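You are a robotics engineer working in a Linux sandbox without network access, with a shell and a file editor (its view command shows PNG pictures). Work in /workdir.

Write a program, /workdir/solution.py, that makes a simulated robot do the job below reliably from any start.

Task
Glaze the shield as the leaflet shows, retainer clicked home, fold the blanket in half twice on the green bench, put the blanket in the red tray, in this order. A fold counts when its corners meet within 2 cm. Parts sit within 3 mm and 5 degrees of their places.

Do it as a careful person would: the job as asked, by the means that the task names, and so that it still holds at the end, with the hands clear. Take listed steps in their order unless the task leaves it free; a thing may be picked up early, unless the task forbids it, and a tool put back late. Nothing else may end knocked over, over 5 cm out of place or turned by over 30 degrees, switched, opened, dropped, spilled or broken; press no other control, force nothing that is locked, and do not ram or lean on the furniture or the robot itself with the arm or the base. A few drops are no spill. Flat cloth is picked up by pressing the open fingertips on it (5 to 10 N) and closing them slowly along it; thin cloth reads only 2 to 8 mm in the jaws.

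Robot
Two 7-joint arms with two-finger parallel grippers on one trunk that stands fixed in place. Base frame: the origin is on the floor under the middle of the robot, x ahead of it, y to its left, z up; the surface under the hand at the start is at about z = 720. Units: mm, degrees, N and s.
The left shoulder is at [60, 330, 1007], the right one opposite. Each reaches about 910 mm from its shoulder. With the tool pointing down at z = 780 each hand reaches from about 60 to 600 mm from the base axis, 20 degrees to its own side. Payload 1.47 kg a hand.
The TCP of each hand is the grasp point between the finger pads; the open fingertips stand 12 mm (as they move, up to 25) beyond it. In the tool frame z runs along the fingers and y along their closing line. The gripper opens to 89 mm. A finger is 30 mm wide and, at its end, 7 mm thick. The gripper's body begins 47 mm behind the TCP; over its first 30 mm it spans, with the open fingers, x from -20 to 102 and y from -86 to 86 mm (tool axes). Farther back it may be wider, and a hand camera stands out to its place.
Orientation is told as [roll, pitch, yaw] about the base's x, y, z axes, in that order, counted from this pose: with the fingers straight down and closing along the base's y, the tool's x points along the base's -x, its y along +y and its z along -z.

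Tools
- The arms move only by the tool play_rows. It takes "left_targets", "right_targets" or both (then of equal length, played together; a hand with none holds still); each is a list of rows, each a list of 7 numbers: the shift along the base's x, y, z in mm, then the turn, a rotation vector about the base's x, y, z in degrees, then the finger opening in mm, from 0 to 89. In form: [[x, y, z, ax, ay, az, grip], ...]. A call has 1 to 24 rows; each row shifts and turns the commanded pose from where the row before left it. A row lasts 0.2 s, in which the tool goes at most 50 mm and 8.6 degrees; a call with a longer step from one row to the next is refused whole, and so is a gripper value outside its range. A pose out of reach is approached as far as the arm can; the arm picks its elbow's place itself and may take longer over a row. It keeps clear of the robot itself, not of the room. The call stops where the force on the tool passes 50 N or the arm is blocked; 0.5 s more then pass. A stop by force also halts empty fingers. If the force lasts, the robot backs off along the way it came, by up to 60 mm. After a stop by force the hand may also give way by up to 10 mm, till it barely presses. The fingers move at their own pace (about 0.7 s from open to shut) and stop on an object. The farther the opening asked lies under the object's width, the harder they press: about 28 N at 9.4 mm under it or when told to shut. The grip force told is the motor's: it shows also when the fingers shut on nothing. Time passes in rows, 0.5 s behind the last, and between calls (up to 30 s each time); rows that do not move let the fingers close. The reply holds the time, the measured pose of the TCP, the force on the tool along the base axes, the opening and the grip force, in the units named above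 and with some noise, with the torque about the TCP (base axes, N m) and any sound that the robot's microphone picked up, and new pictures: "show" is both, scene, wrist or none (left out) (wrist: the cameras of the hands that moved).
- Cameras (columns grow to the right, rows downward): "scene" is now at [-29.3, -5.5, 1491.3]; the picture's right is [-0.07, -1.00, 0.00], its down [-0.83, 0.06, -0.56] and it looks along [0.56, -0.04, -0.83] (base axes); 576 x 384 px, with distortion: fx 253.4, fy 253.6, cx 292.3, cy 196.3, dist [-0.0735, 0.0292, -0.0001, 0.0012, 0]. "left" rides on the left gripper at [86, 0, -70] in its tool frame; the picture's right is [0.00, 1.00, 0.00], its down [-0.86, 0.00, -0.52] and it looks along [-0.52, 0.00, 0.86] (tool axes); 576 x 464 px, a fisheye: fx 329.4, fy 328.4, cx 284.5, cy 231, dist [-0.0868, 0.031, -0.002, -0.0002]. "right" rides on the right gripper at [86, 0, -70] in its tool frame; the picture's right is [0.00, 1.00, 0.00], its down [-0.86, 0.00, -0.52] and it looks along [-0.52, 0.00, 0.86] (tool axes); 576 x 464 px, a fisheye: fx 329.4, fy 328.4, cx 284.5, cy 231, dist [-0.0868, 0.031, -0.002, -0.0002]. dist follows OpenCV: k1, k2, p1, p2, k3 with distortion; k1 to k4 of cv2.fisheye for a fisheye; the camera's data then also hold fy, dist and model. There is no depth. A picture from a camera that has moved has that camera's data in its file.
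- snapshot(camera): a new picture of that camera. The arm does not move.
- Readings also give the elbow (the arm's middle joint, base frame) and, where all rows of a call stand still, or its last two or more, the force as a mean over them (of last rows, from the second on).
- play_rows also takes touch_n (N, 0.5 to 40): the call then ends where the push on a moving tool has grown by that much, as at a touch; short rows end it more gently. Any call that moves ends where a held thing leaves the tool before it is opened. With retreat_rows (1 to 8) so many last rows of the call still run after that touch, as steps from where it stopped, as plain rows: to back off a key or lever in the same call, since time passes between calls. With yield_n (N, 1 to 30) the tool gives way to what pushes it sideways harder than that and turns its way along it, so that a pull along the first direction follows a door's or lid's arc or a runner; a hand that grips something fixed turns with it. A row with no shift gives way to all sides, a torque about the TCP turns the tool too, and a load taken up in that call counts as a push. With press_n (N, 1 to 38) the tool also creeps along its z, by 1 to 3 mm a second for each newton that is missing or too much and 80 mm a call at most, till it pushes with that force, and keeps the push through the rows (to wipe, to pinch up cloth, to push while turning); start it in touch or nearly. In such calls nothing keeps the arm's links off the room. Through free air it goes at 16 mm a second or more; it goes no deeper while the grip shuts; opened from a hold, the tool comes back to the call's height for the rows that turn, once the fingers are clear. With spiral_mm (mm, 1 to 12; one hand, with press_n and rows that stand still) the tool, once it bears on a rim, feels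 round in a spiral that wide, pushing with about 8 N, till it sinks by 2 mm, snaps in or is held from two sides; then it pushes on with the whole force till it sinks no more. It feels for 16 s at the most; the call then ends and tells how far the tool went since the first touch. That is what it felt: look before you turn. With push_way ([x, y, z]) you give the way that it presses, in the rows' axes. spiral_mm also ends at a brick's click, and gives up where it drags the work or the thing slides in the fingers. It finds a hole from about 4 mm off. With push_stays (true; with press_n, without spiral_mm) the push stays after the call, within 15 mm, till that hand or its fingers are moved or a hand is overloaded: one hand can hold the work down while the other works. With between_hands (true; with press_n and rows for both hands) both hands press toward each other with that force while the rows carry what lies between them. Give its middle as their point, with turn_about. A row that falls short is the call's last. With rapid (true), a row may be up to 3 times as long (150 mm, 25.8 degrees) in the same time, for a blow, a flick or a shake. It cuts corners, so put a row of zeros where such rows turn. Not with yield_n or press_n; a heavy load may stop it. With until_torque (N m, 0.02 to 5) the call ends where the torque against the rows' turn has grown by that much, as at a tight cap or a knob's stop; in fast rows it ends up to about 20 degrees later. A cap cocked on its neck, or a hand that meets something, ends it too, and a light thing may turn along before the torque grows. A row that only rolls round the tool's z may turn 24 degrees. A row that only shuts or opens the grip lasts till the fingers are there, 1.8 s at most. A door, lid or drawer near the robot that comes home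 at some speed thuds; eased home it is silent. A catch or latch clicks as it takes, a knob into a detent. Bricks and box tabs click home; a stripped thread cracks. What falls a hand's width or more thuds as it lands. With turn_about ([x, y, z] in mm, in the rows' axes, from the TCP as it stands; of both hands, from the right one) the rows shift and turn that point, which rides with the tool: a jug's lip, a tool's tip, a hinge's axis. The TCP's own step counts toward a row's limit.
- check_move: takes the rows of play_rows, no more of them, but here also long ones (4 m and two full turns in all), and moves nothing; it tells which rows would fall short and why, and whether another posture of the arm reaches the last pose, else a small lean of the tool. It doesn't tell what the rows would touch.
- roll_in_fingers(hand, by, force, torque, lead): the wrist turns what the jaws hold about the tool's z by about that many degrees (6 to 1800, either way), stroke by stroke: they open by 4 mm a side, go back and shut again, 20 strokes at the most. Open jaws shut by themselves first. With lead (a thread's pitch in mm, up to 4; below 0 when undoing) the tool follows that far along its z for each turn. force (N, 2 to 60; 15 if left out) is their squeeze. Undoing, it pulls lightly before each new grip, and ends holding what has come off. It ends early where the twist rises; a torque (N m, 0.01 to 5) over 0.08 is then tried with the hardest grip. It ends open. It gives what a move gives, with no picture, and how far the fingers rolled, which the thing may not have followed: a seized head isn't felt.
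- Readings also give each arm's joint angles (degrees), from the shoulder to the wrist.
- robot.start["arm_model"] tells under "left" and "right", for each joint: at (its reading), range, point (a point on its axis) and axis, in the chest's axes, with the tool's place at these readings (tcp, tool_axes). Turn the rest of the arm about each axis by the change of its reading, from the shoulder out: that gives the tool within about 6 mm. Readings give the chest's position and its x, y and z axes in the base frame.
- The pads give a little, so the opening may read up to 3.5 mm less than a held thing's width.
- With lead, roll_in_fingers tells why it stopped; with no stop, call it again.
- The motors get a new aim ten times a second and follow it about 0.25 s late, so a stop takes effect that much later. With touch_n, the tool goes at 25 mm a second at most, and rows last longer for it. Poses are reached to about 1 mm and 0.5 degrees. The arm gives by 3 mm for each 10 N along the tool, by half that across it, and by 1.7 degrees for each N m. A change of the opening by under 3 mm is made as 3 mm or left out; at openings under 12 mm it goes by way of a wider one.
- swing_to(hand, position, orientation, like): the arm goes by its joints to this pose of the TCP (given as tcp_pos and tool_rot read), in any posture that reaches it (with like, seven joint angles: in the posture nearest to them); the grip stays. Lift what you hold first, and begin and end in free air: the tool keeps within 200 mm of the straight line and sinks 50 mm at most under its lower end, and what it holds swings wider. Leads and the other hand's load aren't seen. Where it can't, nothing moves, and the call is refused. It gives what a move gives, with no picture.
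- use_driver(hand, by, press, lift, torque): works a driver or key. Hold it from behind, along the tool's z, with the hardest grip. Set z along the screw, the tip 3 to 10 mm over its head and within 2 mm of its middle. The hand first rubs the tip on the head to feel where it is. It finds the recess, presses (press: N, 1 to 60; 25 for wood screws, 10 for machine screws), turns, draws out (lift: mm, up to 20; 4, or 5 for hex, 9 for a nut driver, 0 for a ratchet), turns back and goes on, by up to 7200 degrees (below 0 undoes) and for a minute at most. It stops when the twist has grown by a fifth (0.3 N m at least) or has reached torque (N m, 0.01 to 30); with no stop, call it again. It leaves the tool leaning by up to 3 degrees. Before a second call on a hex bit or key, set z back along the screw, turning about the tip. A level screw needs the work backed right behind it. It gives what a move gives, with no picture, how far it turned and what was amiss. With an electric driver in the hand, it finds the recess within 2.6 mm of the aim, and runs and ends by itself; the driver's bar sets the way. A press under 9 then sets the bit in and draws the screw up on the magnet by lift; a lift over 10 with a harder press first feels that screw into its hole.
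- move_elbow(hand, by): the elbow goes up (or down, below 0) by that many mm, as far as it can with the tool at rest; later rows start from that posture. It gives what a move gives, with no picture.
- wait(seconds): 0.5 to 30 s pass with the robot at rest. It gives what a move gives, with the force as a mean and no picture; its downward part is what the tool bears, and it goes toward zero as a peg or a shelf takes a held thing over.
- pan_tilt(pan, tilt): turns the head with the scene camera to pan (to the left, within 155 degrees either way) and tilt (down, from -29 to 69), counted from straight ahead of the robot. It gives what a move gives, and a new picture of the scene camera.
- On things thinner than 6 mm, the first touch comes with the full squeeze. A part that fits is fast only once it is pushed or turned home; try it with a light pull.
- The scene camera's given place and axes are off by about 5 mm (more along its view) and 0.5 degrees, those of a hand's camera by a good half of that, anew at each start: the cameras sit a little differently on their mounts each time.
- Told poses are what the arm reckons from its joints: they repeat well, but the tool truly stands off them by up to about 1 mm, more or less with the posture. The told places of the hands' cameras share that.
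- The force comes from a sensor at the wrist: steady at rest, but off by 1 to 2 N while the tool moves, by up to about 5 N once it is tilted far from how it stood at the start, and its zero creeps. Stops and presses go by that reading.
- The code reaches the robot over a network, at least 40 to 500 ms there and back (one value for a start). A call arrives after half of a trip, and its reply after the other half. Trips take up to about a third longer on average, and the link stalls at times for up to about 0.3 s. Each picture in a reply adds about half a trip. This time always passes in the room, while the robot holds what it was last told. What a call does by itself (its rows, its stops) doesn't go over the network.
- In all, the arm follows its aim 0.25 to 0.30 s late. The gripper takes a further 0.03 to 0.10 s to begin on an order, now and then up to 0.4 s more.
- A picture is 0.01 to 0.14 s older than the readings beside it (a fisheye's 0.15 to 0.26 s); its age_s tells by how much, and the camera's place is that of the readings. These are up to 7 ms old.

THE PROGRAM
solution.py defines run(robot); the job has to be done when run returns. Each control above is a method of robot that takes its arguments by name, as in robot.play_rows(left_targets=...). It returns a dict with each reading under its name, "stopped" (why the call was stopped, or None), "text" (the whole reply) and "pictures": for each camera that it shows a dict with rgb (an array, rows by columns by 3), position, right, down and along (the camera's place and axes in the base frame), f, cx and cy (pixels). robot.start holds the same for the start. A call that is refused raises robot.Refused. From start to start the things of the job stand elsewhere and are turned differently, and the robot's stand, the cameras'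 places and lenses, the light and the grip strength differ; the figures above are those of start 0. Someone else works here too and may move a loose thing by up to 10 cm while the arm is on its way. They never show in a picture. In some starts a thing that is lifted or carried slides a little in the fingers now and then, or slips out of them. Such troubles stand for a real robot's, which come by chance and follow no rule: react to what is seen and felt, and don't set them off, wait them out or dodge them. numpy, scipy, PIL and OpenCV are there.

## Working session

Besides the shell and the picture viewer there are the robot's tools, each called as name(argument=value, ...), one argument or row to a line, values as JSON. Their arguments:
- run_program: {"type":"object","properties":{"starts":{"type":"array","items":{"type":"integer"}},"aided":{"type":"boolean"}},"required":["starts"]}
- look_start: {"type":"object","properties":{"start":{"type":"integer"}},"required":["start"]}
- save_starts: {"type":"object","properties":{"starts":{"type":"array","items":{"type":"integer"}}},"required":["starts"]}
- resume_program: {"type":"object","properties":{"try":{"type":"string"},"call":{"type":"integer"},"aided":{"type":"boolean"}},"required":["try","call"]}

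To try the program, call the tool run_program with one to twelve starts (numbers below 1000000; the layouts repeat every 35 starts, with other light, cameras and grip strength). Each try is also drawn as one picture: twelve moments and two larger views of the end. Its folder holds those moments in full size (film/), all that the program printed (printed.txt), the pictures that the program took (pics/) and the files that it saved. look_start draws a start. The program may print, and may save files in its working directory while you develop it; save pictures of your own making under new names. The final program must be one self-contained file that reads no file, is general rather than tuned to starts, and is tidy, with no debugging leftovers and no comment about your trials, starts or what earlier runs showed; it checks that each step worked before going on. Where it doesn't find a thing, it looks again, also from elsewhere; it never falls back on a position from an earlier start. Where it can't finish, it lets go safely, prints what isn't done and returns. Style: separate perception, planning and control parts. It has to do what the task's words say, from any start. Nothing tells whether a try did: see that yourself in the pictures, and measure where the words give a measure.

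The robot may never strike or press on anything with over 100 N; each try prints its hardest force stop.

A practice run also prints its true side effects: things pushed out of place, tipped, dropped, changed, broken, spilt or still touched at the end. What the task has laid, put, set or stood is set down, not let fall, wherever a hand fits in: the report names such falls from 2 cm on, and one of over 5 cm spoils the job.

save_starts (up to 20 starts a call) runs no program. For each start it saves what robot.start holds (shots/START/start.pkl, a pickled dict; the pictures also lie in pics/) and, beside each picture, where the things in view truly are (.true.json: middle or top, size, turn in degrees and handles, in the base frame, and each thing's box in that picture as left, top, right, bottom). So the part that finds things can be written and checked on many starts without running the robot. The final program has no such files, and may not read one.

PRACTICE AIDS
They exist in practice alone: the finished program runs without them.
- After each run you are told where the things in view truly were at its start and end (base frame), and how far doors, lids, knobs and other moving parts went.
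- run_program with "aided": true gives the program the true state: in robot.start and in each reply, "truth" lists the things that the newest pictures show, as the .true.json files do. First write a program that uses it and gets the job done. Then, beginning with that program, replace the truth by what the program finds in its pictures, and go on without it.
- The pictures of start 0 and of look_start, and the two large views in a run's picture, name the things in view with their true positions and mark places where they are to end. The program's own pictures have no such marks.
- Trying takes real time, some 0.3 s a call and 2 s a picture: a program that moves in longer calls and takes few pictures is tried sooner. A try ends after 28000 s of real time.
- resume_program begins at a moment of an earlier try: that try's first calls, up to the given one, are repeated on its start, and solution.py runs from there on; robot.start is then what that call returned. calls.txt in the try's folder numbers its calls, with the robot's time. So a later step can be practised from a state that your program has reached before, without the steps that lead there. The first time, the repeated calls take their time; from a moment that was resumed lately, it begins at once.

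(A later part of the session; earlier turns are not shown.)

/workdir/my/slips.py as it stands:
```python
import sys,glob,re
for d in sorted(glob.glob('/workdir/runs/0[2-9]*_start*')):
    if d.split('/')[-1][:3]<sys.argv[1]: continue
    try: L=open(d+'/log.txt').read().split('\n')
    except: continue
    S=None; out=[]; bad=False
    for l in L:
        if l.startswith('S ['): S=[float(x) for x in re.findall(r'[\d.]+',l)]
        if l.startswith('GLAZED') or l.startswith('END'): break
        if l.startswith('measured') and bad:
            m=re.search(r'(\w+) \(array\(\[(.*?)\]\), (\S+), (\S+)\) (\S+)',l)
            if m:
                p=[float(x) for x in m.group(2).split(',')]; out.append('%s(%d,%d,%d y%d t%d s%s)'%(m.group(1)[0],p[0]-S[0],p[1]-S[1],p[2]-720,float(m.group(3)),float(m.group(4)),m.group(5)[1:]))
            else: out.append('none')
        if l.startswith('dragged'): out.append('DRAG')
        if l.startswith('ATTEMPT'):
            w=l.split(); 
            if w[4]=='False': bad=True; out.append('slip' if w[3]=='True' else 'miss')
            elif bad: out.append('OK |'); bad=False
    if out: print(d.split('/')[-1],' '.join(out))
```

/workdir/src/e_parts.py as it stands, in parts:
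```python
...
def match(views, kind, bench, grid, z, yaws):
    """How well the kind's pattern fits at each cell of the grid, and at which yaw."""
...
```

run_program(
  starts=[92,93,94,95,96,97,98,99,109,110,111,122],
  aided=true,
)

```text
start 92: the program ran to its end; ended at 762 s after 307 calls; force stops 0; side effects: none; picture: runs/041_start92/film.png
truly, at the start (base frame, mm): cover lens middle [424.0, 170.0, 733.0], turned 2.0 degrees; cover lens middle [433.0, 339.0, 733.0], turned 3.0 degrees; filter lens middle [438.0, 260.0, 733.0], turned -5.0 degrees; lens retainer middle [549.0, 53.0, 726.0], turned -11.0 degrees; blanket middle [599.0, -125.0, 738.0], its own corners [[625.0, -77.0, 721.0], [719.0, -168.0, 725.0], [521.0, -174.0, 721.0], [466.0, 12.0, 721.0]], 34% lying open; blanket tray top [610.0, -460.0, 724.0], turned -90.0 degrees; hand shield middle [706.0, 265.0, 744.0], turned -90.0 degrees
truly, at the end (base frame, mm): cover lens middle [604.0, 260.0, 739.0], turned -89.0 degrees; filter lens middle [604.0, 260.0, 736.0], turned -89.0 degrees; lens retainer middle [604.0, 261.0, 747.0], turned -89.0 degrees; blanket middle [614.0, -458.0, 728.0], its own corners [[707.0, -556.0, 726.0], [710.0, -544.0, 726.0], [702.0, -557.0, 732.0], [697.0, -560.0, 728.0]], 26% lying open; green bench top [695.0, -70.0, 720.0], turned -90.0 degrees; blanket tray top [610.0, -460.0, 724.0], turned -90.0 degrees; hand shield middle [703.0, 263.0, 744.0], turned -89.0 degrees; red tray middle [610.0, -460.0, 737.0], turned -90.0 degrees; leaflet middle [906.0, -379.0, 853.0], turned -90.0 degrees
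The shield is glazed and the folded blanket lies in the tray.

start 93: the program ran to its end; ended at 1083 s after 500 calls; force stops 1, the hardest at 74 N; side effects: none; picture: runs/041_start93/film.png
truly, at the start (base frame, mm): cover lens middle [492.0, 314.0, 733.0], turned 7.0 degrees; cover lens middle [488.0, 484.0, 733.0], turned 1.0 degrees; filter lens middle [490.0, 401.0, 733.0], turned 8.0 degrees; lens retainer middle [516.0, 214.0, 726.0], turned 14.0 degrees; blanket middle [637.0, -8.0, 740.0], its own corners [[662.0, 73.0, 721.0], [757.0, -37.0, 721.0], [532.0, -84.0, 721.0], [491.0, 96.0, 722.0]], 27% lying open; green bench top [745.0, 80.0, 720.0], turned -90.0 degrees; blanket tray top [660.0, -310.0, 724.0], turned -90.0 degrees; hand shield middle [756.0, 415.0, 744.0], turned -90.0 degrees
truly, at the end (base frame, mm): cover lens middle [653.0, 410.0, 739.0], turned -89.0 degrees; filter lens middle [654.0, 411.0, 736.0], turned -89.0 degrees; lens retainer middle [654.0, 411.0, 747.0], turned -89.0 degrees; blanket middle [632.0, -35.0, 738.0], its own corners [[678.0, -125.0, 725.0], [626.0, -135.0, 721.0], [601.0, 96.0, 725.0], [621.0, 30.0, 722.0]], 21% lying open; green bench top [745.0, 80.0, 720.0], turned -90.0 degrees; blanket tray top [660.0, -310.0, 724.0], turned -90.0 degrees; red tray middle [660.0, -310.0, 737.0], turned -90.0 degrees; leaflet middle [974.0, -158.0, 853.0], turned -92.0 degrees
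Not done: folding the blanket and laying it in the tray (time)

start 94: the program ran to its end; ended at 613 s after 259 calls; force stops 0; side effects: none; picture: runs/041_start94/film.png
truly, at the start (base frame, mm): cover lens middle [389.0, 227.0, 733.0], turned -2.0 degrees; cover lens middle [385.0, 390.0, 733.0], turned 0.0 degrees; filter lens middle [393.0, 311.0, 733.0], turned 5.0 degrees; lens retainer middle [426.0, 142.0, 726.0], turned -14.0 degrees; blanket middle [581.0, -97.0, 744.0], its own corners [[585.0, -33.0, 721.0], [701.0, -119.0, 721.0], [508.0, -211.0, 721.0], [521.0, 1.0, 721.0]], 22% lying open; green bench top [645.0, -20.0, 720.0], turned -90.0 degrees; blanket tray top [560.0, -410.0, 724.0], turned -90.0 degrees; hand shield middle [656.0, 315.0, 744.0], turned -90.0 degrees
truly, at the end (base frame, mm): cover lens middle [555.0, 310.0, 739.0], turned -89.0 degrees; filter lens middle [556.0, 310.0, 736.0], turned -89.0 degrees; lens retainer middle [556.0, 311.0, 747.0], turned -89.0 degrees; blanket middle [569.0, -407.0, 728.0], its own corners [[660.0, -511.0, 725.0], [646.0, -512.0, 725.0], [663.0, -496.0, 725.0], [657.0, -504.0, 729.0]], 26% lying open; green bench top [645.0, -20.0, 720.0], turned -90.0 degrees; blanket tray top [560.0, -410.0, 724.0], turned -90.0 degrees; hand shield middle [655.0, 313.0, 744.0], turned -89.0 degrees; red tray middle [560.0, -410.0, 737.0], turned -90.0 degrees; leaflet middle [821.0, -321.0, 853.0], turned -93.0 degrees
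The shield is glazed and the folded blanket lies in the tray.

start 95: the program ran to its end; ended at 1281 s after 565 calls; force stops 0; side effects: none; picture: runs/041_start95/film.png
truly, at the start (base frame, mm): cover lens middle [439.0, 219.0, 733.0], turned 4.0 degrees; cover lens middle [432.0, 396.0, 733.0], turned 5.0 degrees; filter lens middle [425.0, 301.0, 733.0], turned 5.0 degrees; lens retainer middle [523.0, 118.0, 726.0], turned 29.0 degrees; blanket middle [593.0, -127.0, 743.0], its own corners [[620.0, -63.0, 721.0], [699.0, -160.0, 721.0], [511.0, -177.0, 728.0], [510.0, -10.0, 722.0]], 25% lying open; green bench top [695.0, -20.0, 720.0], turned -90.0 degrees; blanket tray top [610.0, -410.0, 724.0], turned -90.0 degrees; red tray middle [610.0, -410.0, 737.0], turned -90.0 degrees
truly, at the end (base frame, mm): cover lens middle [602.0, 309.0, 739.0], turned -89.0 degrees; filter lens middle [603.0, 310.0, 736.0], turned -89.0 degrees; lens retainer middle [603.0, 310.0, 747.0], turned -89.0 degrees; blanket middle [575.0, -36.0, 723.0], its own corners [[650.0, 164.0, 724.0], [424.0, 134.0, 751.0], [394.0, -232.0, 721.0], [678.0, -212.0, 722.0]], 80% lying open; green bench top [695.0, -20.0, 720.0], turned -90.0 degrees; blanket tray top [610.0, -410.0, 724.0], turned -90.0 degrees; red tray middle [610.0, -410.0, 737.0], turned -90.0 degrees
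Not done: folding the blanket and laying it in the tray (time)

start 96: the program ran to its end; ended at 679 s after 266 calls; force stops 0; side effects: none; picture: runs/041_start96/film.png
truly, at the start (base frame, mm): cover lens middle [485.0, 320.0, 733.0], turned -9.0 degrees; cover lens middle [474.0, 494.0, 733.0], turned 7.0 degrees; filter lens middle [485.0, 405.0, 733.0], turned 0.0 degrees; lens retainer middle [538.0, 211.0, 726.0], turned 19.0 degrees; blanket middle [634.0, -1.0, 740.0], its own corners [[675.0, 70.0, 721.0], [762.0, -49.0, 721.0], [517.0, -78.0, 722.0], [576.0, 111.0, 722.0]], 26% lying open; green bench top [745.0, 80.0, 720.0], turned -90.0 degrees; blanket tray top [660.0, -310.0, 724.0], turned -90.0 degrees; hand shield middle [756.0, 415.0, 744.0], turned -90.0 degrees; red tray middle [660.0, -310.0, 737.0], turned -90.0 degrees
truly, at the end (base frame, mm): cover lens middle [653.0, 411.0, 739.0], turned -89.0 degrees; filter lens middle [653.0, 411.0, 736.0], turned -89.0 degrees; lens retainer middle [653.0, 411.0, 747.0], turned -89.0 degrees; blanket middle [663.0, -305.0, 727.0], its own corners [[752.0, -408.0, 728.0], [754.0, -403.0, 731.0], [755.0, -396.0, 725.0], [748.0, -405.0, 726.0]], 26% lying open; green bench top [745.0, 80.0, 720.0], turned -90.0 degrees; blanket tray top [660.0, -310.0, 724.0], turned -90.0 degrees; hand shield middle [751.0, 413.0, 744.0], turned -89.0 degrees; red tray middle [660.0, -310.0, 737.0], turned -90.0 degrees; leaflet middle [940.0, -213.0, 853.0], turned -93.0 degrees
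The shield is glazed and the folded blanket lies in the tray.

start 97: the program ran to its end; ended at 1552 s after 608 calls; force stops 0; side effects: none; picture: runs/041_start97/film.png
truly, at the start (base frame, mm): cover lens middle [391.0, 368.0, 733.0], turned 5.0 degrees; cover lens middle [387.0, 548.0, 733.0], turned -3.0 degrees; filter lens middle [384.0, 462.0, 733.0], turned -3.0 degrees; lens retainer middle [479.0, 263.0, 726.0], turned -155.0 degrees; blanket middle [549.0, 75.0, 738.0], its own corners [[575.0, 124.0, 721.0], [669.0, 33.0, 725.0], [471.0, 26.0, 721.0], [416.0, 212.0, 721.0]], 34% lying open; green bench top [645.0, 130.0, 720.0], turned -90.0 degrees; blanket tray top [560.0, -260.0, 724.0], turned -90.0 degrees; red tray middle [560.0, -260.0, 737.0], turned -90.0 degrees; hand shield middle [656.0, 465.0, 744.0], turned -90.0 degrees
truly, at the end (base frame, mm): cover lens middle [552.0, 459.0, 739.0], turned -88.0 degrees; filter lens middle [552.0, 460.0, 736.0], turned -89.0 degrees; lens retainer middle [551.0, 460.0, 747.0], turned 91.0 degrees; blanket middle [561.0, -258.0, 728.0], its own corners [[652.0, -355.0, 735.0], [654.0, -349.0, 725.0], [647.0, -358.0, 730.0], [640.0, -358.0, 738.0]], 26% lying open; green bench top [645.0, 130.0, 720.0], turned -90.0 degrees; blanket tray top [560.0, -260.0, 724.0], turned -90.0 degrees; hand shield middle [650.0, 462.0, 744.0], turned -89.0 degrees; red tray middle [560.0, -260.0, 737.0], turned -90.0 degrees; leaflet middle [849.0, -156.0, 853.0], turned -98.0 degrees
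The shield is glazed and the folded blanket lies in the tray.

start 98: the program ran to its end; ended at 1410 s after 570 calls; force stops 0; side effects: none; picture: runs/041_start98/film.png
truly, at the start (base frame, mm): cover lens middle [436.0, 228.0, 733.0], turned 2.0 degrees; cover lens middle [430.0, 385.0, 733.0], turned -8.0 degrees; filter lens middle [440.0, 309.0, 733.0], turned 0.0 degrees; lens retainer middle [445.0, 125.0, 726.0], turned -6.0 degrees; blanket middle [620.0, -77.0, 740.0], its own corners [[647.0, 14.0, 721.0], [733.0, -117.0, 724.0], [532.0, -109.0, 726.0], [615.0, 19.0, 721.0]], 24% lying open; green bench top [695.0, -20.0, 720.0], turned -90.0 degrees; blanket tray top [610.0, -410.0, 724.0], turned -90.0 degrees; red tray middle [610.0, -410.0, 737.0], turned -90.0 degrees; hand shield middle [706.0, 315.0, 744.0], turned -90.0 degrees
truly, at the end (base frame, mm): cover lens middle [605.0, 311.0, 739.0], turned -89.0 degrees; filter lens middle [606.0, 311.0, 736.0], turned -89.0 degrees; lens retainer middle [605.0, 311.0, 747.0], turned -89.0 degrees; blanket middle [694.0, -29.0, 729.0], its own corners [[521.0, -68.0, 721.0], [731.0, -193.0, 743.0], [545.0, -59.0, 721.0], [685.0, 189.0, 721.0]], 41% lying open; green bench top [695.0, -20.0, 720.0], turned -90.0 degrees; blanket tray top [610.0, -410.0, 724.0], turned -90.0 degrees; hand shield middle [704.0, 313.0, 744.0], turned -89.0 degrees; leaflet middle [924.0, -378.0, 853.0], turned -85.0 degrees; red tray middle [610.0, -410.0, 737.0], turned -90.0 degrees
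Not done: folding the blanket and laying it in the tray (time)

start 99: the program ran to its end; ended at 1274 s after 517 calls; force stops 0; side effects: none; picture: runs/041_start99/film.png
truly, at the start (base frame, mm): cover lens middle [485.0, 320.0, 733.0], turned 0.0 degrees; cover lens middle [496.0, 483.0, 733.0], turned 0.0 degrees; filter lens middle [479.0, 406.0, 733.0], turned -3.0 degrees; lens retainer middle [619.0, 252.0, 726.0], turned 0.0 degrees; blanket middle [645.0, -33.0, 739.0], its own corners [[670.0, 42.0, 721.0], [760.0, -77.0, 726.0], [536.0, -93.0, 721.0], [537.0, 89.0, 722.0]], 30% lying open; green bench top [745.0, 80.0, 720.0], turned -90.0 degrees; blanket tray top [660.0, -310.0, 724.0], turned -90.0 degrees; hand shield middle [756.0, 415.0, 744.0], turned -90.0 degrees
truly, at the end (base frame, mm): cover lens middle [655.0, 409.0, 739.0], turned -88.0 degrees; filter lens middle [656.0, 410.0, 736.0], turned -88.0 degrees; lens retainer middle [655.0, 409.0, 747.0], turned -88.0 degrees; blanket middle [737.0, 67.0, 729.0], its own corners [[799.0, 231.0, 721.0], [830.0, 199.0, 721.0], [602.0, -5.0, 724.0], [634.0, -99.0, 724.0]], 33% lying open; green bench top [745.0, 80.0, 720.0], turned -90.0 degrees; blanket tray top [660.0, -310.0, 724.0], turned -90.0 degrees; hand shield middle [754.0, 413.0, 744.0], turned -88.0 degrees; leaflet middle [964.0, -286.0, 853.0], turned -96.0 degrees; red tray middle [660.0, -310.0, 737.0], turned -90.0 degrees
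Not done: folding the blanket and laying it in the tray (time)

start 109: the program ran to its end; ended at 632 s after 290 calls; force stops 0; side effects: none; picture: runs/041_start109/film.png
truly, at the start (base frame, mm): cover lens middle [387.0, 315.0, 733.0], turned 0.0 degrees; cover lens middle [385.0, 490.0, 733.0], turned 0.0 degrees; filter lens middle [380.0, 410.0, 733.0], turned 6.0 degrees; lens retainer middle [453.0, 227.0, 726.0], turned -166.0 degrees; blanket middle [548.0, -16.0, 741.0], its own corners [[566.0, 42.0, 721.0], [659.0, -49.0, 726.0], [458.0, -101.0, 721.0], [420.0, 114.0, 722.0]], 33% lying open; green bench top [645.0, 80.0, 720.0], turned -90.0 degrees; blanket tray top [560.0, -310.0, 724.0], turned -90.0 degrees; hand shield middle [656.0, 415.0, 744.0], turned -90.0 degrees; red tray middle [560.0, -310.0, 737.0], turned -90.0 degrees
truly, at the end (base frame, mm): cover lens middle [555.0, 413.0, 739.0], turned -89.0 degrees; filter lens middle [554.0, 413.0, 736.0], turned -90.0 degrees; lens retainer middle [555.0, 413.0, 747.0], turned 91.0 degrees; blanket middle [567.0, -298.0, 728.0], its own corners [[661.0, -384.0, 725.0], [657.0, -393.0, 726.0], [660.0, -400.0, 731.0], [659.0, -391.0, 742.0]], 26% lying open; green bench top [645.0, 80.0, 720.0], turned -90.0 degrees; blanket tray top [560.0, -310.0, 724.0], turned -90.0 degrees; hand shield middle [654.0, 414.0, 744.0], turned -90.0 degrees; red tray middle [560.0, -310.0, 737.0], turned -90.0 degrees; leaflet middle [878.0, -260.0, 853.0], turned -92.0 degrees
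The shield is glazed and the folded blanket lies in the tray.

start 110: the program ran to its end; ended at 596 s after 255 calls; force stops 0; side effects: none; picture: runs/041_start110/film.png
truly, at the start (base frame, mm): cover lens middle [389.0, 227.0, 733.0], turned 1.0 degrees; cover lens middle [379.0, 389.0, 733.0], turned 8.0 degrees; filter lens middle [390.0, 299.0, 733.0], turned -3.0 degrees; lens retainer middle [560.0, 156.0, 726.0], turned 0.0 degrees; blanket middle [512.0, -114.0, 742.0], its own corners [[534.0, -61.0, 721.0], [631.0, -139.0, 721.0], [427.0, -201.0, 721.0], [432.0, -4.0, 721.0]], 25% lying open; green bench top [645.0, -20.0, 720.0], turned -90.0 degrees; blanket tray top [560.0, -410.0, 724.0], turned -90.0 degrees; hand shield middle [656.0, 315.0, 744.0], turned -90.0 degrees
truly, at the end (base frame, mm): cover lens middle [555.0, 312.0, 739.0], turned -89.0 degrees; filter lens middle [555.0, 312.0, 736.0], turned -89.0 degrees; lens retainer middle [555.0, 313.0, 747.0], turned -89.0 degrees; blanket middle [559.0, -406.0, 727.0], its own corners [[654.0, -491.0, 725.0], [651.0, -502.0, 725.0], [649.0, -505.0, 728.0], [649.0, -498.0, 742.0]], 26% lying open; green bench top [645.0, -20.0, 720.0], turned -90.0 degrees; blanket tray top [560.0, -410.0, 724.0], turned -90.0 degrees; hand shield middle [654.0, 314.0, 744.0], turned -89.0 degrees; red tray middle [560.0, -410.0, 737.0], turned -90.0 degrees; leaflet middle [831.0, -294.0, 853.0], turned -95.0 degrees
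The shield is glazed and the folded blanket lies in the tray.

start 111: the program ran to its end; ended at 805 s after 293 calls; force stops 0; side effects: none; picture: runs/041_start111/film.png
truly, at the start (base frame, mm): cover lens middle [385.0, 270.0, 733.0], turned 0.0 degrees; cover lens middle [376.0, 445.0, 733.0], turned 9.0 degrees; filter lens middle [389.0, 351.0, 733.0], turned 7.0 degrees; lens retainer middle [341.0, -7.0, 726.0], turned 102.0 degrees; blanket middle [607.0, -4.0, 742.0], its own corners [[641.0, 69.0, 721.0], [724.0, -49.0, 721.0], [550.0, -109.0, 721.0], [536.0, 102.0, 721.0]], 24% lying open; green bench top [645.0, 30.0, 720.0], turned -90.0 degrees; blanket tray top [560.0, -360.0, 724.0], turned -90.0 degrees; hand shield middle [656.0, 365.0, 744.0], turned -90.0 degrees
truly, at the end (base frame, mm): cover lens middle [556.0, 360.0, 739.0], turned -88.0 degrees; filter lens middle [555.0, 360.0, 736.0], turned -88.0 degrees; lens retainer middle [556.0, 360.0, 747.0], turned 92.0 degrees; blanket middle [564.0, -357.0, 728.0], its own corners [[658.0, -445.0, 725.0], [654.0, -452.0, 725.0], [655.0, -457.0, 726.0], [651.0, -454.0, 741.0]], 26% lying open; green bench top [645.0, 30.0, 720.0], turned -90.0 degrees; blanket tray top [560.0, -360.0, 724.0], turned -90.0 degrees; hand shield middle [655.0, 363.0, 744.0], turned -88.0 degrees; red tray middle [560.0, -360.0, 737.0], turned -90.0 degrees; leaflet middle [863.0, -323.0, 853.0], turned -87.0 degrees
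The shield is glazed and the folded blanket lies in the tray.

start 122: the program ran to its end; ended at 659 s after 284 calls; force stops 0; side effects: none; picture: runs/041_start122/film.png
truly, at the start (base frame, mm): cover lens middle [447.0, 168.0, 733.0], turned -1.0 degrees; cover lens middle [428.0, 335.0, 733.0], turned -5.0 degrees; filter lens middle [437.0, 248.0, 733.0], turned -6.0 degrees; lens retainer middle [560.0, 69.0, 726.0], turned -3.0 degrees; blanket middle [532.0, -121.0, 743.0], its own corners [[568.0, -60.0, 721.0], [650.0, -162.0, 726.0], [424.0, -162.0, 721.0], [482.0, -16.0, 721.0]], 23% lying open; green bench top [695.0, -70.0, 720.0], turned -90.0 degrees; blanket tray top [610.0, -460.0, 724.0], turned -90.0 degrees; hand shield middle [706.0, 265.0, 744.0], turned -90.0 degrees; red tray middle [610.0, -460.0, 737.0], turned -90.0 degrees
truly, at the end (base frame, mm): cover lens middle [605.0, 259.0, 739.0], turned -89.0 degrees; filter lens middle [604.0, 259.0, 736.0], turned -89.0 degrees; lens retainer middle [605.0, 260.0, 747.0], turned -89.0 degrees; blanket middle [615.0, -459.0, 728.0], its own corners [[698.0, -562.0, 730.0], [695.0, -559.0, 727.0], [694.0, -553.0, 725.0], [699.0, -551.0, 730.0]], 26% lying open; green bench top [695.0, -70.0, 720.0], turned -90.0 degrees; blanket tray top [610.0, -460.0, 724.0], turned -90.0 degrees; hand shield middle [703.0, 262.0, 744.0], turned -89.0 degrees; red tray middle [610.0, -460.0, 737.0], turned -90.0 degrees; leaflet middle [894.0, -436.0, 853.0], turned -84.0 degrees
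The shield is glazed and the folded blanket lies in the tray.
```

```bash
cd /workdir; python3 my/cs.py 041 | cut -c1-260
```

```text
92 glazed 0)] 191.60 w 360 e0 e394 
   #190 w1991 sq [391.7 396.4 388.7 396.9] [1.4 2.7 3.7 1.5] z[4, 15, 1, 11] d2 ear 10.85 
   #235 w2272 sq [377.3 400.1 398. 397.6] [2.4 4.4 8.4 6.4] z[1, 1, 1, 5] d0 ear 1.39 
      #250 w2461 patch [405.6 204.6] 0.972 gaps [5, 389, 4, 393, 394, 388] z[3, 3, 4, 1] SMOOTH 
      #280 w2870 patch [210.1 208. ] 0.957 gaps [17, 16, 5, 1, 6, 18] z[1, 1, 6, 2] ROUND 0 True True ledge 5.90 
      #305 w3111 patch [205.6 204.7] 0.958 gaps [12, 15, 5, 10, 5, 20] z[6, 6, 12, 8] FINISHED 3113
93 glazed 0)] 185.30 w 359 e0 e0 e394 
   #197 w2101 sq [390. 397.3 391. 394.9] [1.3 4.3 3.1 7.1] z[1, 1, 1, 13] d-2 ear 8.57 
   #238 w2477 sq [376.2 401.8 397.9 396.5] [0.9 1.3 8.6 6.3] z[4, 2, 4, 1] d2 ear 2.25 
      #253 w2570 patch [405.1 204.6] 0.965 gaps [3, 395, 4, 395, 397, 393] z[1, 4, 7, 1] SMOOTH SMOOTH ROUND 0 True False e0 e0 e0 e0 e0 e0 no room no room no room no room no room no room no room no room no room no room no room no room no room no room no room 
94 glazed 0)] 229.40 w 431 e0 e390 
   #187 w1737 sq [390.5 398.3 397.5 394.8] [6.9 2.7 3.7 3.1] z[5, 3, 1, 2] d9 ear 4.41 
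      #202 w1941 patch [403.8 205.1] 0.965 gaps [398, 6, 389, 8, 397, 390] z[1, 1, 2, 3] SMOOTH 
      #232 w2334 patch [212.  210.4] 0.949 gaps [23, 28, 11, 5, 16, 24] z[1, 1, 1, 4] ROUND 0 True True ledge 5.70 
      #257 w2597 patch [205.6 203.7] 0.958 gaps [14, 23, 10, 7, 15, 13] z[5, 5, 5, 9] FINISHED 2599
95 glazed 0)] 182.20 w 371 e0 e394 
   #178 w1743 sq [388.4 395.3 387.6 393.3] [0.6 3.8 4.3 7.9] z[1, 1, 3, 12] d-7 ear 8.77 
   #230 w2178 sq [390.1 393.5 393.6 395.4] [ 5.5 2.6 28.8 4. ] z[1, 7, 1, 1] d62 
   #291 w2670 sq [387.9 395.1 394.3 395.6] [6.2 3.4 4.8 7.3] z[1, 8, 3, 22] d14 ear 16.26 
   #342 w3069 sq [377.5 397.5 396.3 393.8] [ 3.1 1.9 29.8 6.1] z[1, 11, 1, 1] d57 
   #410 w3496 sq [389.6 395.6 395.2 395.5] [12.2 3.2 5.6 8.6] z[1, 1, 2, 28] d17 ear 23.28 
   #461 w3880 sq [367.9 396.2 395.9 394.1] [ 1.6 1.7 31.2 6.2] z[1, 10, 1, 1] d56 e0 e0 peel [462.1 peel [498.5 e0 e0 e392 FINISHED 4875
96 glazed 0)] 257.90 w 502 e0 e309 e394 
   #202 w2128 sq [390.1 397.9 396.5 394.9] [5.2 2.7 4.7 1.9] z[1, 2, 2, 12] d8 ear 2.25 
      #217 w2200 patch [403.6 205.3] 0.968 gaps [8, 389, 4, 395, 396, 388] z[1, 5, 6, 1] 
      #237 w2586 patch [207.2 206.2] 0.960 gaps [5, 15, 13, 7, 19, 7] z[3, 7, 1, 2] ROUND 0 True True ledge 6.10 
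      #264 w2844 patch [206.  203.2] 0.969 gaps [5, 7, 11, 5, 12, 6] z[8, 11, 5, 6] FINISHED 2847
97 glazed 0)] 263.80 w 524 e0 e392 
   #215 w2102 sq [394. 391. 349.7 387.5] [22.8 4. 1.2 14. ] z[1, 1, 1, 17] d-11 
   #265 w2517 sq [376.6 399. 399.7 396.6] [ 2.1 1. 24.5 2.1] z[5, 6, 1, 9] d21 
   #318 w2904 sq [391.5 394.1 388.5 394.9] [4.4 1.5 3.2 6.4] z[1, 1, 1, 1] d1 ear 7.76 
   #370 w3327 sq [369.6 401.6 399.1 397.2] [ 0.7 1.3 11.2 3.5] z[4, 9, 1, 11] d17 e0 peel [482.9 peel [502.9 e0 e0 e394 
   #490 w4463 sq [393.6 395.3 395.6 395.5] [9. 6.3 3.4 3. ] z[3, 1, 1, 13] d6 ear 9.30 
   #542 w4788 sq [390.6 396.1 392.3 396. ] [4.6 2.4 7.6 4.4] z[1, 5, 4, 1] d1 ear 3.57 
      #557 w4916 patch [402.5 205.3] 0.971 gaps [395, 2, 392, 7, 394, 393] z[8, 7, 1, 7] 
      #577 w5124 patch [208.5 207. ] 0.976 gaps [8, 4, 4, 11, 8, 8] z[10, 1, 6, 12] ROUND 0 True True ledge 7.20 
      #606 w5318 patch [208.4 206.6] 0.946 gaps [6, 11, 7, 12, 5, 16] z[15, 5, 10, 18] FINISHED 5320
98 glazed 0)] 257.50 w 510 e0 e0 e393 
   #207 w2085 sq [392.5 399.4 417.8 365.6] [ 8.9 4.5 24.9 4.6] z[4, 14, 1, 2] d35 
   #257 w2473 sq [390.7 396.6 392.4 394.8] [ 2.6 3.7 18.7 2.4] z[5, 1, 6, 1] d42 
   #311 w2848 sq [391.5 398.1 411.1 374.3] [12.8 3.2 17.7 2.1] z[3, 21, 1, 6] d36 
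   #362 w3249 sq [390. 403.2 395.7 395.5] [2.8 3.2 9.3 3.8] z[3, 1, 5, 1] d7 ear 3.31 
      #377 w3390 patch [405.  205.5] 0.966 gaps [395, 5, 393, 5, 398, 390] z[2, 10, 14, 1] SMOOTH SMOOTH ROUND 0 True False e0 e0 e396 
   #499 w4465 sq [393.6 401.1 391.9 399.1] [ 4.7 14.2 5.1 5.8] z[3, 21, 1, 2] d20 
   #548 w4742 sq [369.1 401.9 393.2 400.9] [ 3.8 1. 5. 22.2] z[3, 1, 5, 4] d33 FINISHED 4943
99 glazed 0)] 218.60 w 453 e0 e392 
   #183 w1767 sq [386.2 398.3 395. 396.1] [8.2 3.7 5.5 8.6] z[1, 1, 1, 12] d14 ear 8.57 
   #233 w2200 sq [371.8 401.3 400.5 395.9] [ 1.6 2.8 33.2 6.3] z[1, 6, 1, 1] d62 e0 e395 
   #312 w3061 sq [389.1 398.2 397.2 393.2] [4.4 6.7 5.8 7.5] z[1, 2, 3, 15] d14 ear 4.26 
      #327 w3177 patch [403.6 205.7] 0.964 gaps [395, 5, 383, 13, 396, 382] z[2, 1, 4, 16] SMOOTH SMOOTH ROUND 0 True False e0 e0 e393 
   #452 w4371 sq [388.4 395.7 393.4 397.8] [6. 7.2 7.1 7.9] z[1, 1, 1, 5] d8 ear 5.04 
      #467 w4475 patch [403.9 205.5] 0.957 gaps [2, 394, 7, 385, 392, 387] z[3, 1, 5, 7] SMOOTH SMOOTH ROUND 1 True False FINISHED 4884
109 glazed 0)] 267.40 w 513 e0 e394 
   #225 w1718 sq [391.9 399.8 389.5 397.2] [1.2 3.8 3. 6.8] z[2, 4, 2, 6] d0 ear 7.31 
      #240 w1948 patch [404.1 204.8] 0.970 gaps [2, 396, 7, 389, 396, 389] z[4, 1, 1, 7] 
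      #260 w2150 patch [207.7 207.3] 0.958 gaps [14, 9, 7, 12, 19, 6] z[1, 2, 5, 20] ROUND 0 True True ledge 5.20 
      #288 w2487 patch [204.  203.7] 0.970 gaps [9, 7, 9, 7, 16, 2] z[5, 6, 11, 22] FINISHED 2489
110 glazed 0)] 245.20 w 461 e0 e390 
   #193 w1638 sq [387.4 395.9 396.6 396.1] [3.4 5.9 6.8 6.1] z[1, 1, 2, 10] d-3 ear 4.89 
      #208 w1794 patch [403.6 204.6] 0.963 gaps [4, 396, 6, 387, 392, 391] z[2, 1, 1, 10] 
      #228 w2130 patch [207.  205.5] 0.969 gaps [16, 5, 6, 16, 21, 5] z[1, 1, 3, 18] ROUND 0 True True ledge 5.20 
      #253 w2461 patch [204.1 203.7] 0.970 gaps [11, 3, 7, 8, 14, 4] z[5, 5, 8, 22] FINISHED 2463
111 glazed 0)] 305.00 w 567 e0 e361 e393 
   #227 w2236 sq [391.9 393. 398.1 390.3] [7. 5.5 4.5 4.8] z[9, 1, 4, 7] d1 ear 5.36 
      #242 w2426 patch [406.5 205.9] 0.961 gaps [3, 394, 8, 384, 391, 387] z[12, 6, 1, 8] 
      #263 w2740 patch [207. 207.] 0.959 gaps [8, 9, 3, 14, 17, 7] z[1, 1, 1, 16] ROUND 0 True True ledge 6.50 
      #291 w3059 patch [205.3 204.1] 0.963 gaps [8, 5, 5, 11, 12, 3] z[5, 5, 6, 21] FINISHED 3063
122 glazed 0)] 178.70 w 366 e0 e393 clear ['left'] e0 e395 
   #222 w2283 sq [392.2 396. 394.6 396.4] [9. 5.9 5.8 9.8] z[1, 1, 1, 2] d9 ear 5.16 
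      #237 w2451 patch [402.  203.4] 0.971 gaps [395, 2, 384, 12, 396, 383] z[2, 1, 2, 5] 
      #257 w2706 patch [210.  205.5] 0.958 gaps [5, 10, 5, 9, 13, 9] z[6, 2, 1, 8] ROUND 0 True True ledge 6.40 
      #282 w2989 patch [207.6 199.7] 0.948 gaps [4, 6, 5, 11, 9, 8] z[10, 7, 5, 10] FINISHED 2991
```

```bash
cd /workdir && grep -n -B8 -A8 "STOP.*[5-9][0-9]\(\.[0-9]\)\? N" runs/041_start93/calls.log | cut -c1-260 | head -60; python3 my/slips.py 041
```

```text
1182-    cloth [[681, -115, 727], [636, -143, 721], [577, 39, 883], [585, -18, 847]] 0.13 1029.0
1183-#404 play_rows {} t=968.0 w=4359(+2)
1184-    r n=1 p[528.4, -161.6, 952.8] r[-0.2, -1.6, -89.9] F[-0.3, -0.7, 0.1] w44.5/0.1 q[  6   7  15 111  -4  63 -68]
1185-#405 play_rows {} t=969.1 w=4362(+3)
1186-    r n=2 p[527.4, -161.9, 996.4] r[0.0, -0.2, -89.6] F[-3.2, -3.7, -4.6] w44.5/0.0 q[  6   4  14 107  -1  69 -70]
1187-    cloth [[681, -115, 727], [636, -143, 721], [575, 38, 884], [587, -18, 849]] 0.13 1032.0
1188-#406 play_rows {'rapid': True, 'show': 'wrist'} t=970.2 w=4367(+5)
1189-    r n=8 p[544.2, -134.7, 981.4] r[4.9, 1.5, -97.1] F[0.2, -0.4, 0.9] w44.5/0.1 q[  8   6  16 109  -3  60 -59]
1190:    STOP stopped in row 3 (left hand): the force on the tool passed its limit at 74 N (the readings are from after the stop) (hand on the other arm); the commanded pose is now the measured one
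1191-    TEXT right hand out of reach, approached as far as the arm can: row 2 (row 2: the arm would meet the other arm; short by 25.0 mm and 10.0 degrees) | stops so far: 1, the hardest at 74 N
1192-    cloth [[678, -124, 727], [627, -136, 721], [592, 53, 872], [622, -4, 837]] 0.14 1020.0
1193-#407 play_rows {'rapid': True} t=971.8 w=4372(+4)
1194-    r n=3 p[494.0, -276.9, 948.8] r[-2.0, -0.5, -92.6] F[0.6, -0.3, 0.4] w44.5/0.0 q[ -1  -3   8 123   0  62 -81]
1195-    TEXT stops so far: 1, the hardest at 74 N
1196-    cloth [[678, -124, 727], [627, -136, 721], [591, 58, 870], [617, 0, 833]] 0.14 1018.0
1197-#408 play_rows {} t=972.7 w=4374(+2)
1198-    l n=17 p[609.1, -10.8, 1020.9] r[-0.9, 3.3, 95.3] F[-0.3, -0.5, -0.1] w2.9/27.7 q[176 -61 -92  56 -64 101 -29]
041_start109 slip c(-99,27,26 y141 t0 s.91) slip c(-268,-100,13 y0 t0 s.99) OK | miss r(-132,-176,8 y15 t1 s.00) slip r(-203,-187,7 y14 t1 s.00) OK |
041_start110 slip c(-98,6,19 y90 t5 s.65) slip c(-277,76,12 y176 t0 s.00) OK | slip c(-266,-88,13 y1 t0 s.94) OK |
041_start111 slip c(-93,26,26 y144 t0 s.73) slip c(-270,-96,13 y1 t0 s.96) OK | slip r(-297,-281,7 y100 t1 s.97) OK |
041_start94 miss c(-270,86,12 y1 t0 s.99) slip c(-270,75,13 y0 t0 s.00) OK |
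041_start96 miss r(-311,-169,7 y8 t1 s.99) slip r(-218,-203,8 y18 t1 s.00) OK |
041_start97 slip c(-269,84,12 y-2 t0 s.94) OK |
041_start98 slip f(-127,9,30 y0 t14 s.75) slip f(-265,-5,13 y-1 t0 s.91) OK |
```

```bash
cd /workdir && cat > my/pk2.py <<'E'
"""corner offsets by layer: pk2.py batches"""
import sys,glob,re,ast,numpy as np
np.set_printoptions(precision=0,suppress=True,linewidth=200)
for b in sys.argv[1:]:
  for d in sorted(glob.glob('/workdir/runs/%s_start*'%b),key=lambda d:int(d.split('start')[-1])):
    L=open(d+'/log.txt').read().split('\n'); order=None; stage=0; gr=[]; ear=None; seq=[]
    for l in L:
        m=re.match(r'## (\w+) call (\d+) t (\S+) w (\d+) (\[\[.*?\]\]) (\[.*?\])',l)
        if m: last=np.array(ast.literal_eval(m.group(5)),float); call=m.group(2)
        if l.startswith('square'):
            c=last-last.mean(0); near=np.argsort(c[:,0])[:2]; far=np.argsort(c[:,0])[2:]
            NL,NR=near[np.argsort(-c[near,1])]; FL,FR=far[np.argsort(-c[far,1])]
            order=[NL,FL,FR,NR]; stage=0; gr=[]; z0=last[order,2]-720
        if l.startswith('pinch') and stage==1: gr.append([float(x) for x in re.findall(r'\], ([\d.]+)\)',l)])
        if l.startswith('patch') and order:
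            stage+=1; c=last[order]; 
            if stage==1: s1='F1 L%s R%s'%((c[0]-c[1])[:2],(c[3]-c[2])[:2])
            else:
                D=np.linalg.norm(c[:,None]-c[None],axis=2)
                if stage==2: print('\n'+d[-12:],call,'NL=%d'%order[0],z0,s1,gr[-2:],end='')
                print('\n     ',l[6:],'rel FL:',*[(c[k]-c[1]) for k in (0,2,3)],'max3d %.0f'%D.max(),'xy %.0f'%np.linalg.norm(c[:,None,:2]-c[None,:,:2],axis=2).max(),end='')
print()
E
python3 my/pk2.py 039 041
```

```text
/039_start73 212 NL=3 [12.  2.  1.  1.] F1 L[-2. -6.] R[-4.  2.] [[4.0, 4.9], [4.0, 5.6]]
      [207.8 207.1] 0.961 rel FL: [ 0. -7. 22.] [11. -5.  0.] [  2. -18.   0.] max3d 25 xy 18
      [206.2 203.7] 0.969 rel FL: [ 0.  8. 18.] [-9.  1. -1.] [-2. 10. -1.] max3d 22 xy 11
/039_start74 189 NL=3 [6. 1. 1. 1.] F1 L[-2. -6.] R[-7. -2.] [[4.8, 4.8], [4.8, 5.5]]
      [207.4 205.8] 0.964 rel FL: [-2. -5.  8.] [  6. -11.   0.] [ -2. -15.  -1.] max3d 15 xy 15
      [208.9 205.1] 0.950 rel FL: [0. 4. 8.] [-1.  4. -1.] [12. 13. -2.] max3d 18 xy 18
/039_start76 239 NL=3 [1. 1. 3. 7.] F1 L[ -5. -12.] R[-2.  2.] [[4.1, 7.1], [5.1, 4.1]]
      [212.4 209.4] 0.939 rel FL: [ -3. -21.  -1.] [14.  5. -3.] [ 10. -12.  -5.] max3d 31 xy 31
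/039_start81 291 NL=1 [1. 6. 1. 1.] F1 L[ -2. -10.] R[-5. -6.] [[5.2, 6.3], [4.8, 6.3]]
      [209.7 209.1] 0.964 rel FL: [-2. -5.  3.] [ 6. -7. -1.] [ -1. -13.  -1.] max3d 13 xy 13
      [207.9 205.1] 0.966 rel FL: [-5.  6.  2.] [-5.  3. -1.] [ 0.  7. -2.] max3d 8 xy 8
/039_start83 289 NL=3 [8. 1. 1. 1.] F1 L[-3. -8.] R[-3. -2.] [[3.9, 4.8], [5.1, 5.1]]
      [205.5 205.5] 0.970 rel FL: [-3. -5. 10.] [ 3. -1. -1.] [ -1. -11.  -1.] max3d 13 xy 11
      [208.8 206.2] 0.963 rel FL: [1. 9. 9.] [ 0.  3. -1.] [ 2.  9. -2.] max3d 13 xy 9
/041_start92 280 NL=2 [1. 5. 1. 1.] F1 L[-4.  1.] R[-2.  5.] [[4.0, 6.9], [5.6, 4.3]]
      [210.1 208. ] 0.957 rel FL: [-5. -2.  4.] [ 1. -1. -1.] [ -1. -18.  -1.] max3d 18 xy 18
      [205.6 204.7] 0.958 rel FL: [5. 3. 4.] [10.  4. -2.] [13. 16. -2.] max3d 21 xy 21
/041_start94 232 NL=3 [2. 5. 3. 1.] F1 L[ 0. -8.] R[-6.  1.] [[6.7, 4.0], [4.0, 5.2]]
      [212.  210.4] 0.949 rel FL: [ 1. -5.  3.] [23.  5.  0.] [  4. -16.   0.] max3d 28 xy 28
      [205.6 203.7] 0.958 rel FL: [-3.  7.  4.] [-14.  -1.   0.] [ 3. 15.  0.] max3d 23 xy 23
/041_start96 237 NL=1 [ 2.  1. 12.  2.] F1 L[-5. -7.] R[-4. -1.] [[4.2, 7.2], [4.2, 6.5]]
      [207.2 206.2] 0.960 rel FL: [-4. -4.  4.] [ 3. -7. -1.] [ -3. -19.  -2.] max3d 19 xy 19
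      [206.  203.2] 0.969 rel FL: [2. 5. 3.] [-4.  3. -2.] [ 3. 12. -3.] max3d 13 xy 12
/041_start97 577 NL=0 [1. 1. 4. 5.] F1 L[-7.  2.] R[-2. -1.] [[4.0, 6.8], [5.2, 4.8]]
      [208.5 207. ] 0.976 rel FL: [-11.  -2.  -2.] [-3. -3. -6.] [ -4.  -7. -11.] max3d 14 xy 11
      [208.4 206.6] 0.946 rel FL: [12.  3. -3.] [ 7.  0. -8.] [ 14.   9. -13.] max3d 21 xy 17
041_start109 260 NL=3 [6. 2. 4. 2.] F1 L[-1. -7.] R[-2.  0.] [[5.9, 6.7], [4.1, 6.3]]
      [207.7 207.3] 0.958 rel FL: [ 2. -7. 15.] [ 8. -5. -3.] [  3. -19.  -4.] max3d 22 xy 19
      [204.  203.7] 0.970 rel FL: [-1.  9. 11.] [-3.  7. -5.] [ 1. 16. -6.] max3d 18 xy 16
041_start110 228 NL=3 [10.  2.  1.  1.] F1 L[-4. -5.] R[-1.  4.] [[5.2, 6.0], [4.0, 5.2]]
      [207.  205.5] 0.969 rel FL: [-4. -5. 15.] [ 1. -5. -2.] [ -2. -21.  -2.] max3d 23 xy 21
      [204.1 203.7] 0.970 rel FL: [ 0.  7. 14.] [ 2.  3. -3.] [ 5. 14. -3.] max3d 19 xy 15
041_start111 263 NL=3 [7. 4. 1. 9.] F1 L[-4. -7.] R[-1.  3.] [[4.1, 7.2], [4.1, 5.3]]
      [207. 207.] 0.959 rel FL: [-1. -3. 15.] [ 3. -9.  0.] [  0. -17.   0.] max3d 21 xy 17
      [205.3 204.1] 0.963 rel FL: [-4.  3. 15.] [-1.  5. -1.] [ 3. 12. -1.] max3d 20 xy 12
041_start122 257 NL=3 [2. 1. 1. 1.] F1 L[ -4. -12.] R[-2. -1.] [[4.0, 4.8], [5.2, 6.4]]
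      [210.  205.5] 0.958 rel FL: [-4. -9.  2.] [ 4. -4. -4.] [ -1. -13.  -5.] max3d 14 xy 13
      [207.6 199.7] 0.948 rel FL: [ 1. 11.  0.] [-3.  3. -3.] [-4.  9. -5.] max3d 11 xy 11
```

```bash
cd /workdir && grep -n "" runs/041_start93/log.txt | sed -n '/ROUND 0/,$p' | cut -c1-230 | head -90; ls runs/041_start93/o | tail -30
```

```text
117:ROUND 0 True False
118:layout Layout(front=np.float64(383.5782348526296), left=np.float64(302.8467759846394), tray=Patch(centre=array([ 656.9, -307.9]), axis=array([1., 0.]), size=array([267., 267.]), fill=np.float64(0.8968568675538912)))
119:## survey call 292 t 685.10 w 2947 [[409, -111, 721], [404, -98, 724], [423, 253, 728], [433, 261, 721]] [13, 351, 12, 372, 364, 360] [375.3 206. ] 0.94
120:pinch [('left', [593.0, 224.0, 743.0], [0.0, 0.0], 3.2)]
121:pinch [('right', [500.0, -22.0, 743.0], [0.0, 0.0], 2.9)]
122:together None [2.9, 2.9]
123:together stopped in row 9 (right hand): the force on the tool changed by as muc [2.9, 2.9]
124:stretched 345.17
125:together None [2.9, 2.9]
126:## survey call 310 t 739.00 w 3230 [[706, -121, 721], [677, -104, 761], [676, 225, 728], [663, 220, 724]] [33, 329, 13, 343, 347, 324] [411.3 150.8] 0.67
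127:end 0.00
128:pinch [('right', [498.0, -26.0, 743.0], [0.0, 0.0], 3.2)]
129:together None [2.9, 3.2]
130:together stopped in row 10 (right hand): the force on the tool changed by as mu [2.9, 3.2]
131:stretched 356.73
132:together None [2.9, 3.2]
133:## survey call 325 t 780.60 w 3437 [[738, -132, 733], [699, -98, 721], [682, 215, 727], [661, 224, 733]] [51, 313, 22, 364, 351, 324] [390.3 152.5] 0.75
134:end 0.00
135:pinch [('right', [500.0, -19.0, 743.0], [0.0, 0.0], 3.8)]
136:together None [2.9, 3.5]
137:together stopped in row 11 (left hand): the force on the tool changed by as muc [2.9, 3.8]
138:stretched 354.72
139:together None [2.9, 3.8]
140:## survey call 339 t 816.40 w 3643 [[760, -140, 722], [697, -90, 721], [680, 215, 730], [672, 212, 721]] [80, 305, 8, 362, 363, 303] [397.5 142.8] 0.72
141:end 0.00
142:pinch [('right', [539.0, -37.0, 743.0], [0.0, 0.0], 3.2)]
143:together None [2.9, 2.9]
144:together stopped in row 9 (right hand): the force on the tool changed by as muc [2.9, 2.9]
145:stretched 344.43
146:together None [2.9, 2.9]
147:## survey call 353 t 857.80 w 3850 [[758, -126, 721], [733, -85, 722], [677, 224, 733], [668, 219, 721]] [48, 314, 10, 356, 359, 310] [375.5 153.5] 0.75
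148:end 0.00
149:pinch [('right', [554.0, -39.0, 743.0], [0.0, 0.0], 3.2)]
150:together None [2.9, 3.2]
151:together stopped in row 7 (right hand): the force on the tool changed by as muc [2.9, 3.2]
152:stretched 331.18
153:together None [2.9, 3.2]
154:## survey call 368 t 899.40 w 4006 [[745, -123, 743], [711, -65, 721], [671, 224, 733], [665, 219, 721]] [67, 291, 7, 351, 354, 287] [406.7 152.1] 0.69
155:end 0.00
156:pinch [('right', [564.0, -40.0, 743.0], [0.0, 0.0], 3.5)]
157:together None [2.9, 3.5]
158:together stopped in row 8 (left hand): the force on the tool changed by as much [2.9, 3.5]
159:stretched 339.37
160:together None [2.9, 3.5]
161:## survey call 382 t 938.90 w 4249 [[787, -136, 742], [743, -114, 721], [685, 223, 733], [677, 213, 721]] [49, 341, 12, 365, 373, 333] [382.1 147.6] 0.75
162:end 0.00
163:no room
164:no room
165:no room
166:no room
167:no room
168:no room
169:no room
170:no room
171:no room
172:no room
173:no room
174:no room
175:no room
176:no room
177:no room
178:no room
179:no room
180:no room
181:no room
182:no room
183:no room
184:no room
185:no room
186:no room
187:no room
188:no room
189:no room
190:no room
191:no room
192:no room
193:no room
194:no room
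195:no room
196:no room
197:no room
198:no room
199:no room
200:no room
201:no room
202:no room
203:no room
204:no room
205:FINISHED 4817
092.png
110.png
133.png
145.png
166.png
179.png
187.png
197.png
198.png
217.png
230.png
238.png
239.png
253.png
292.png
310.png
325.png
339.png
353.png
368.png
382.png
```

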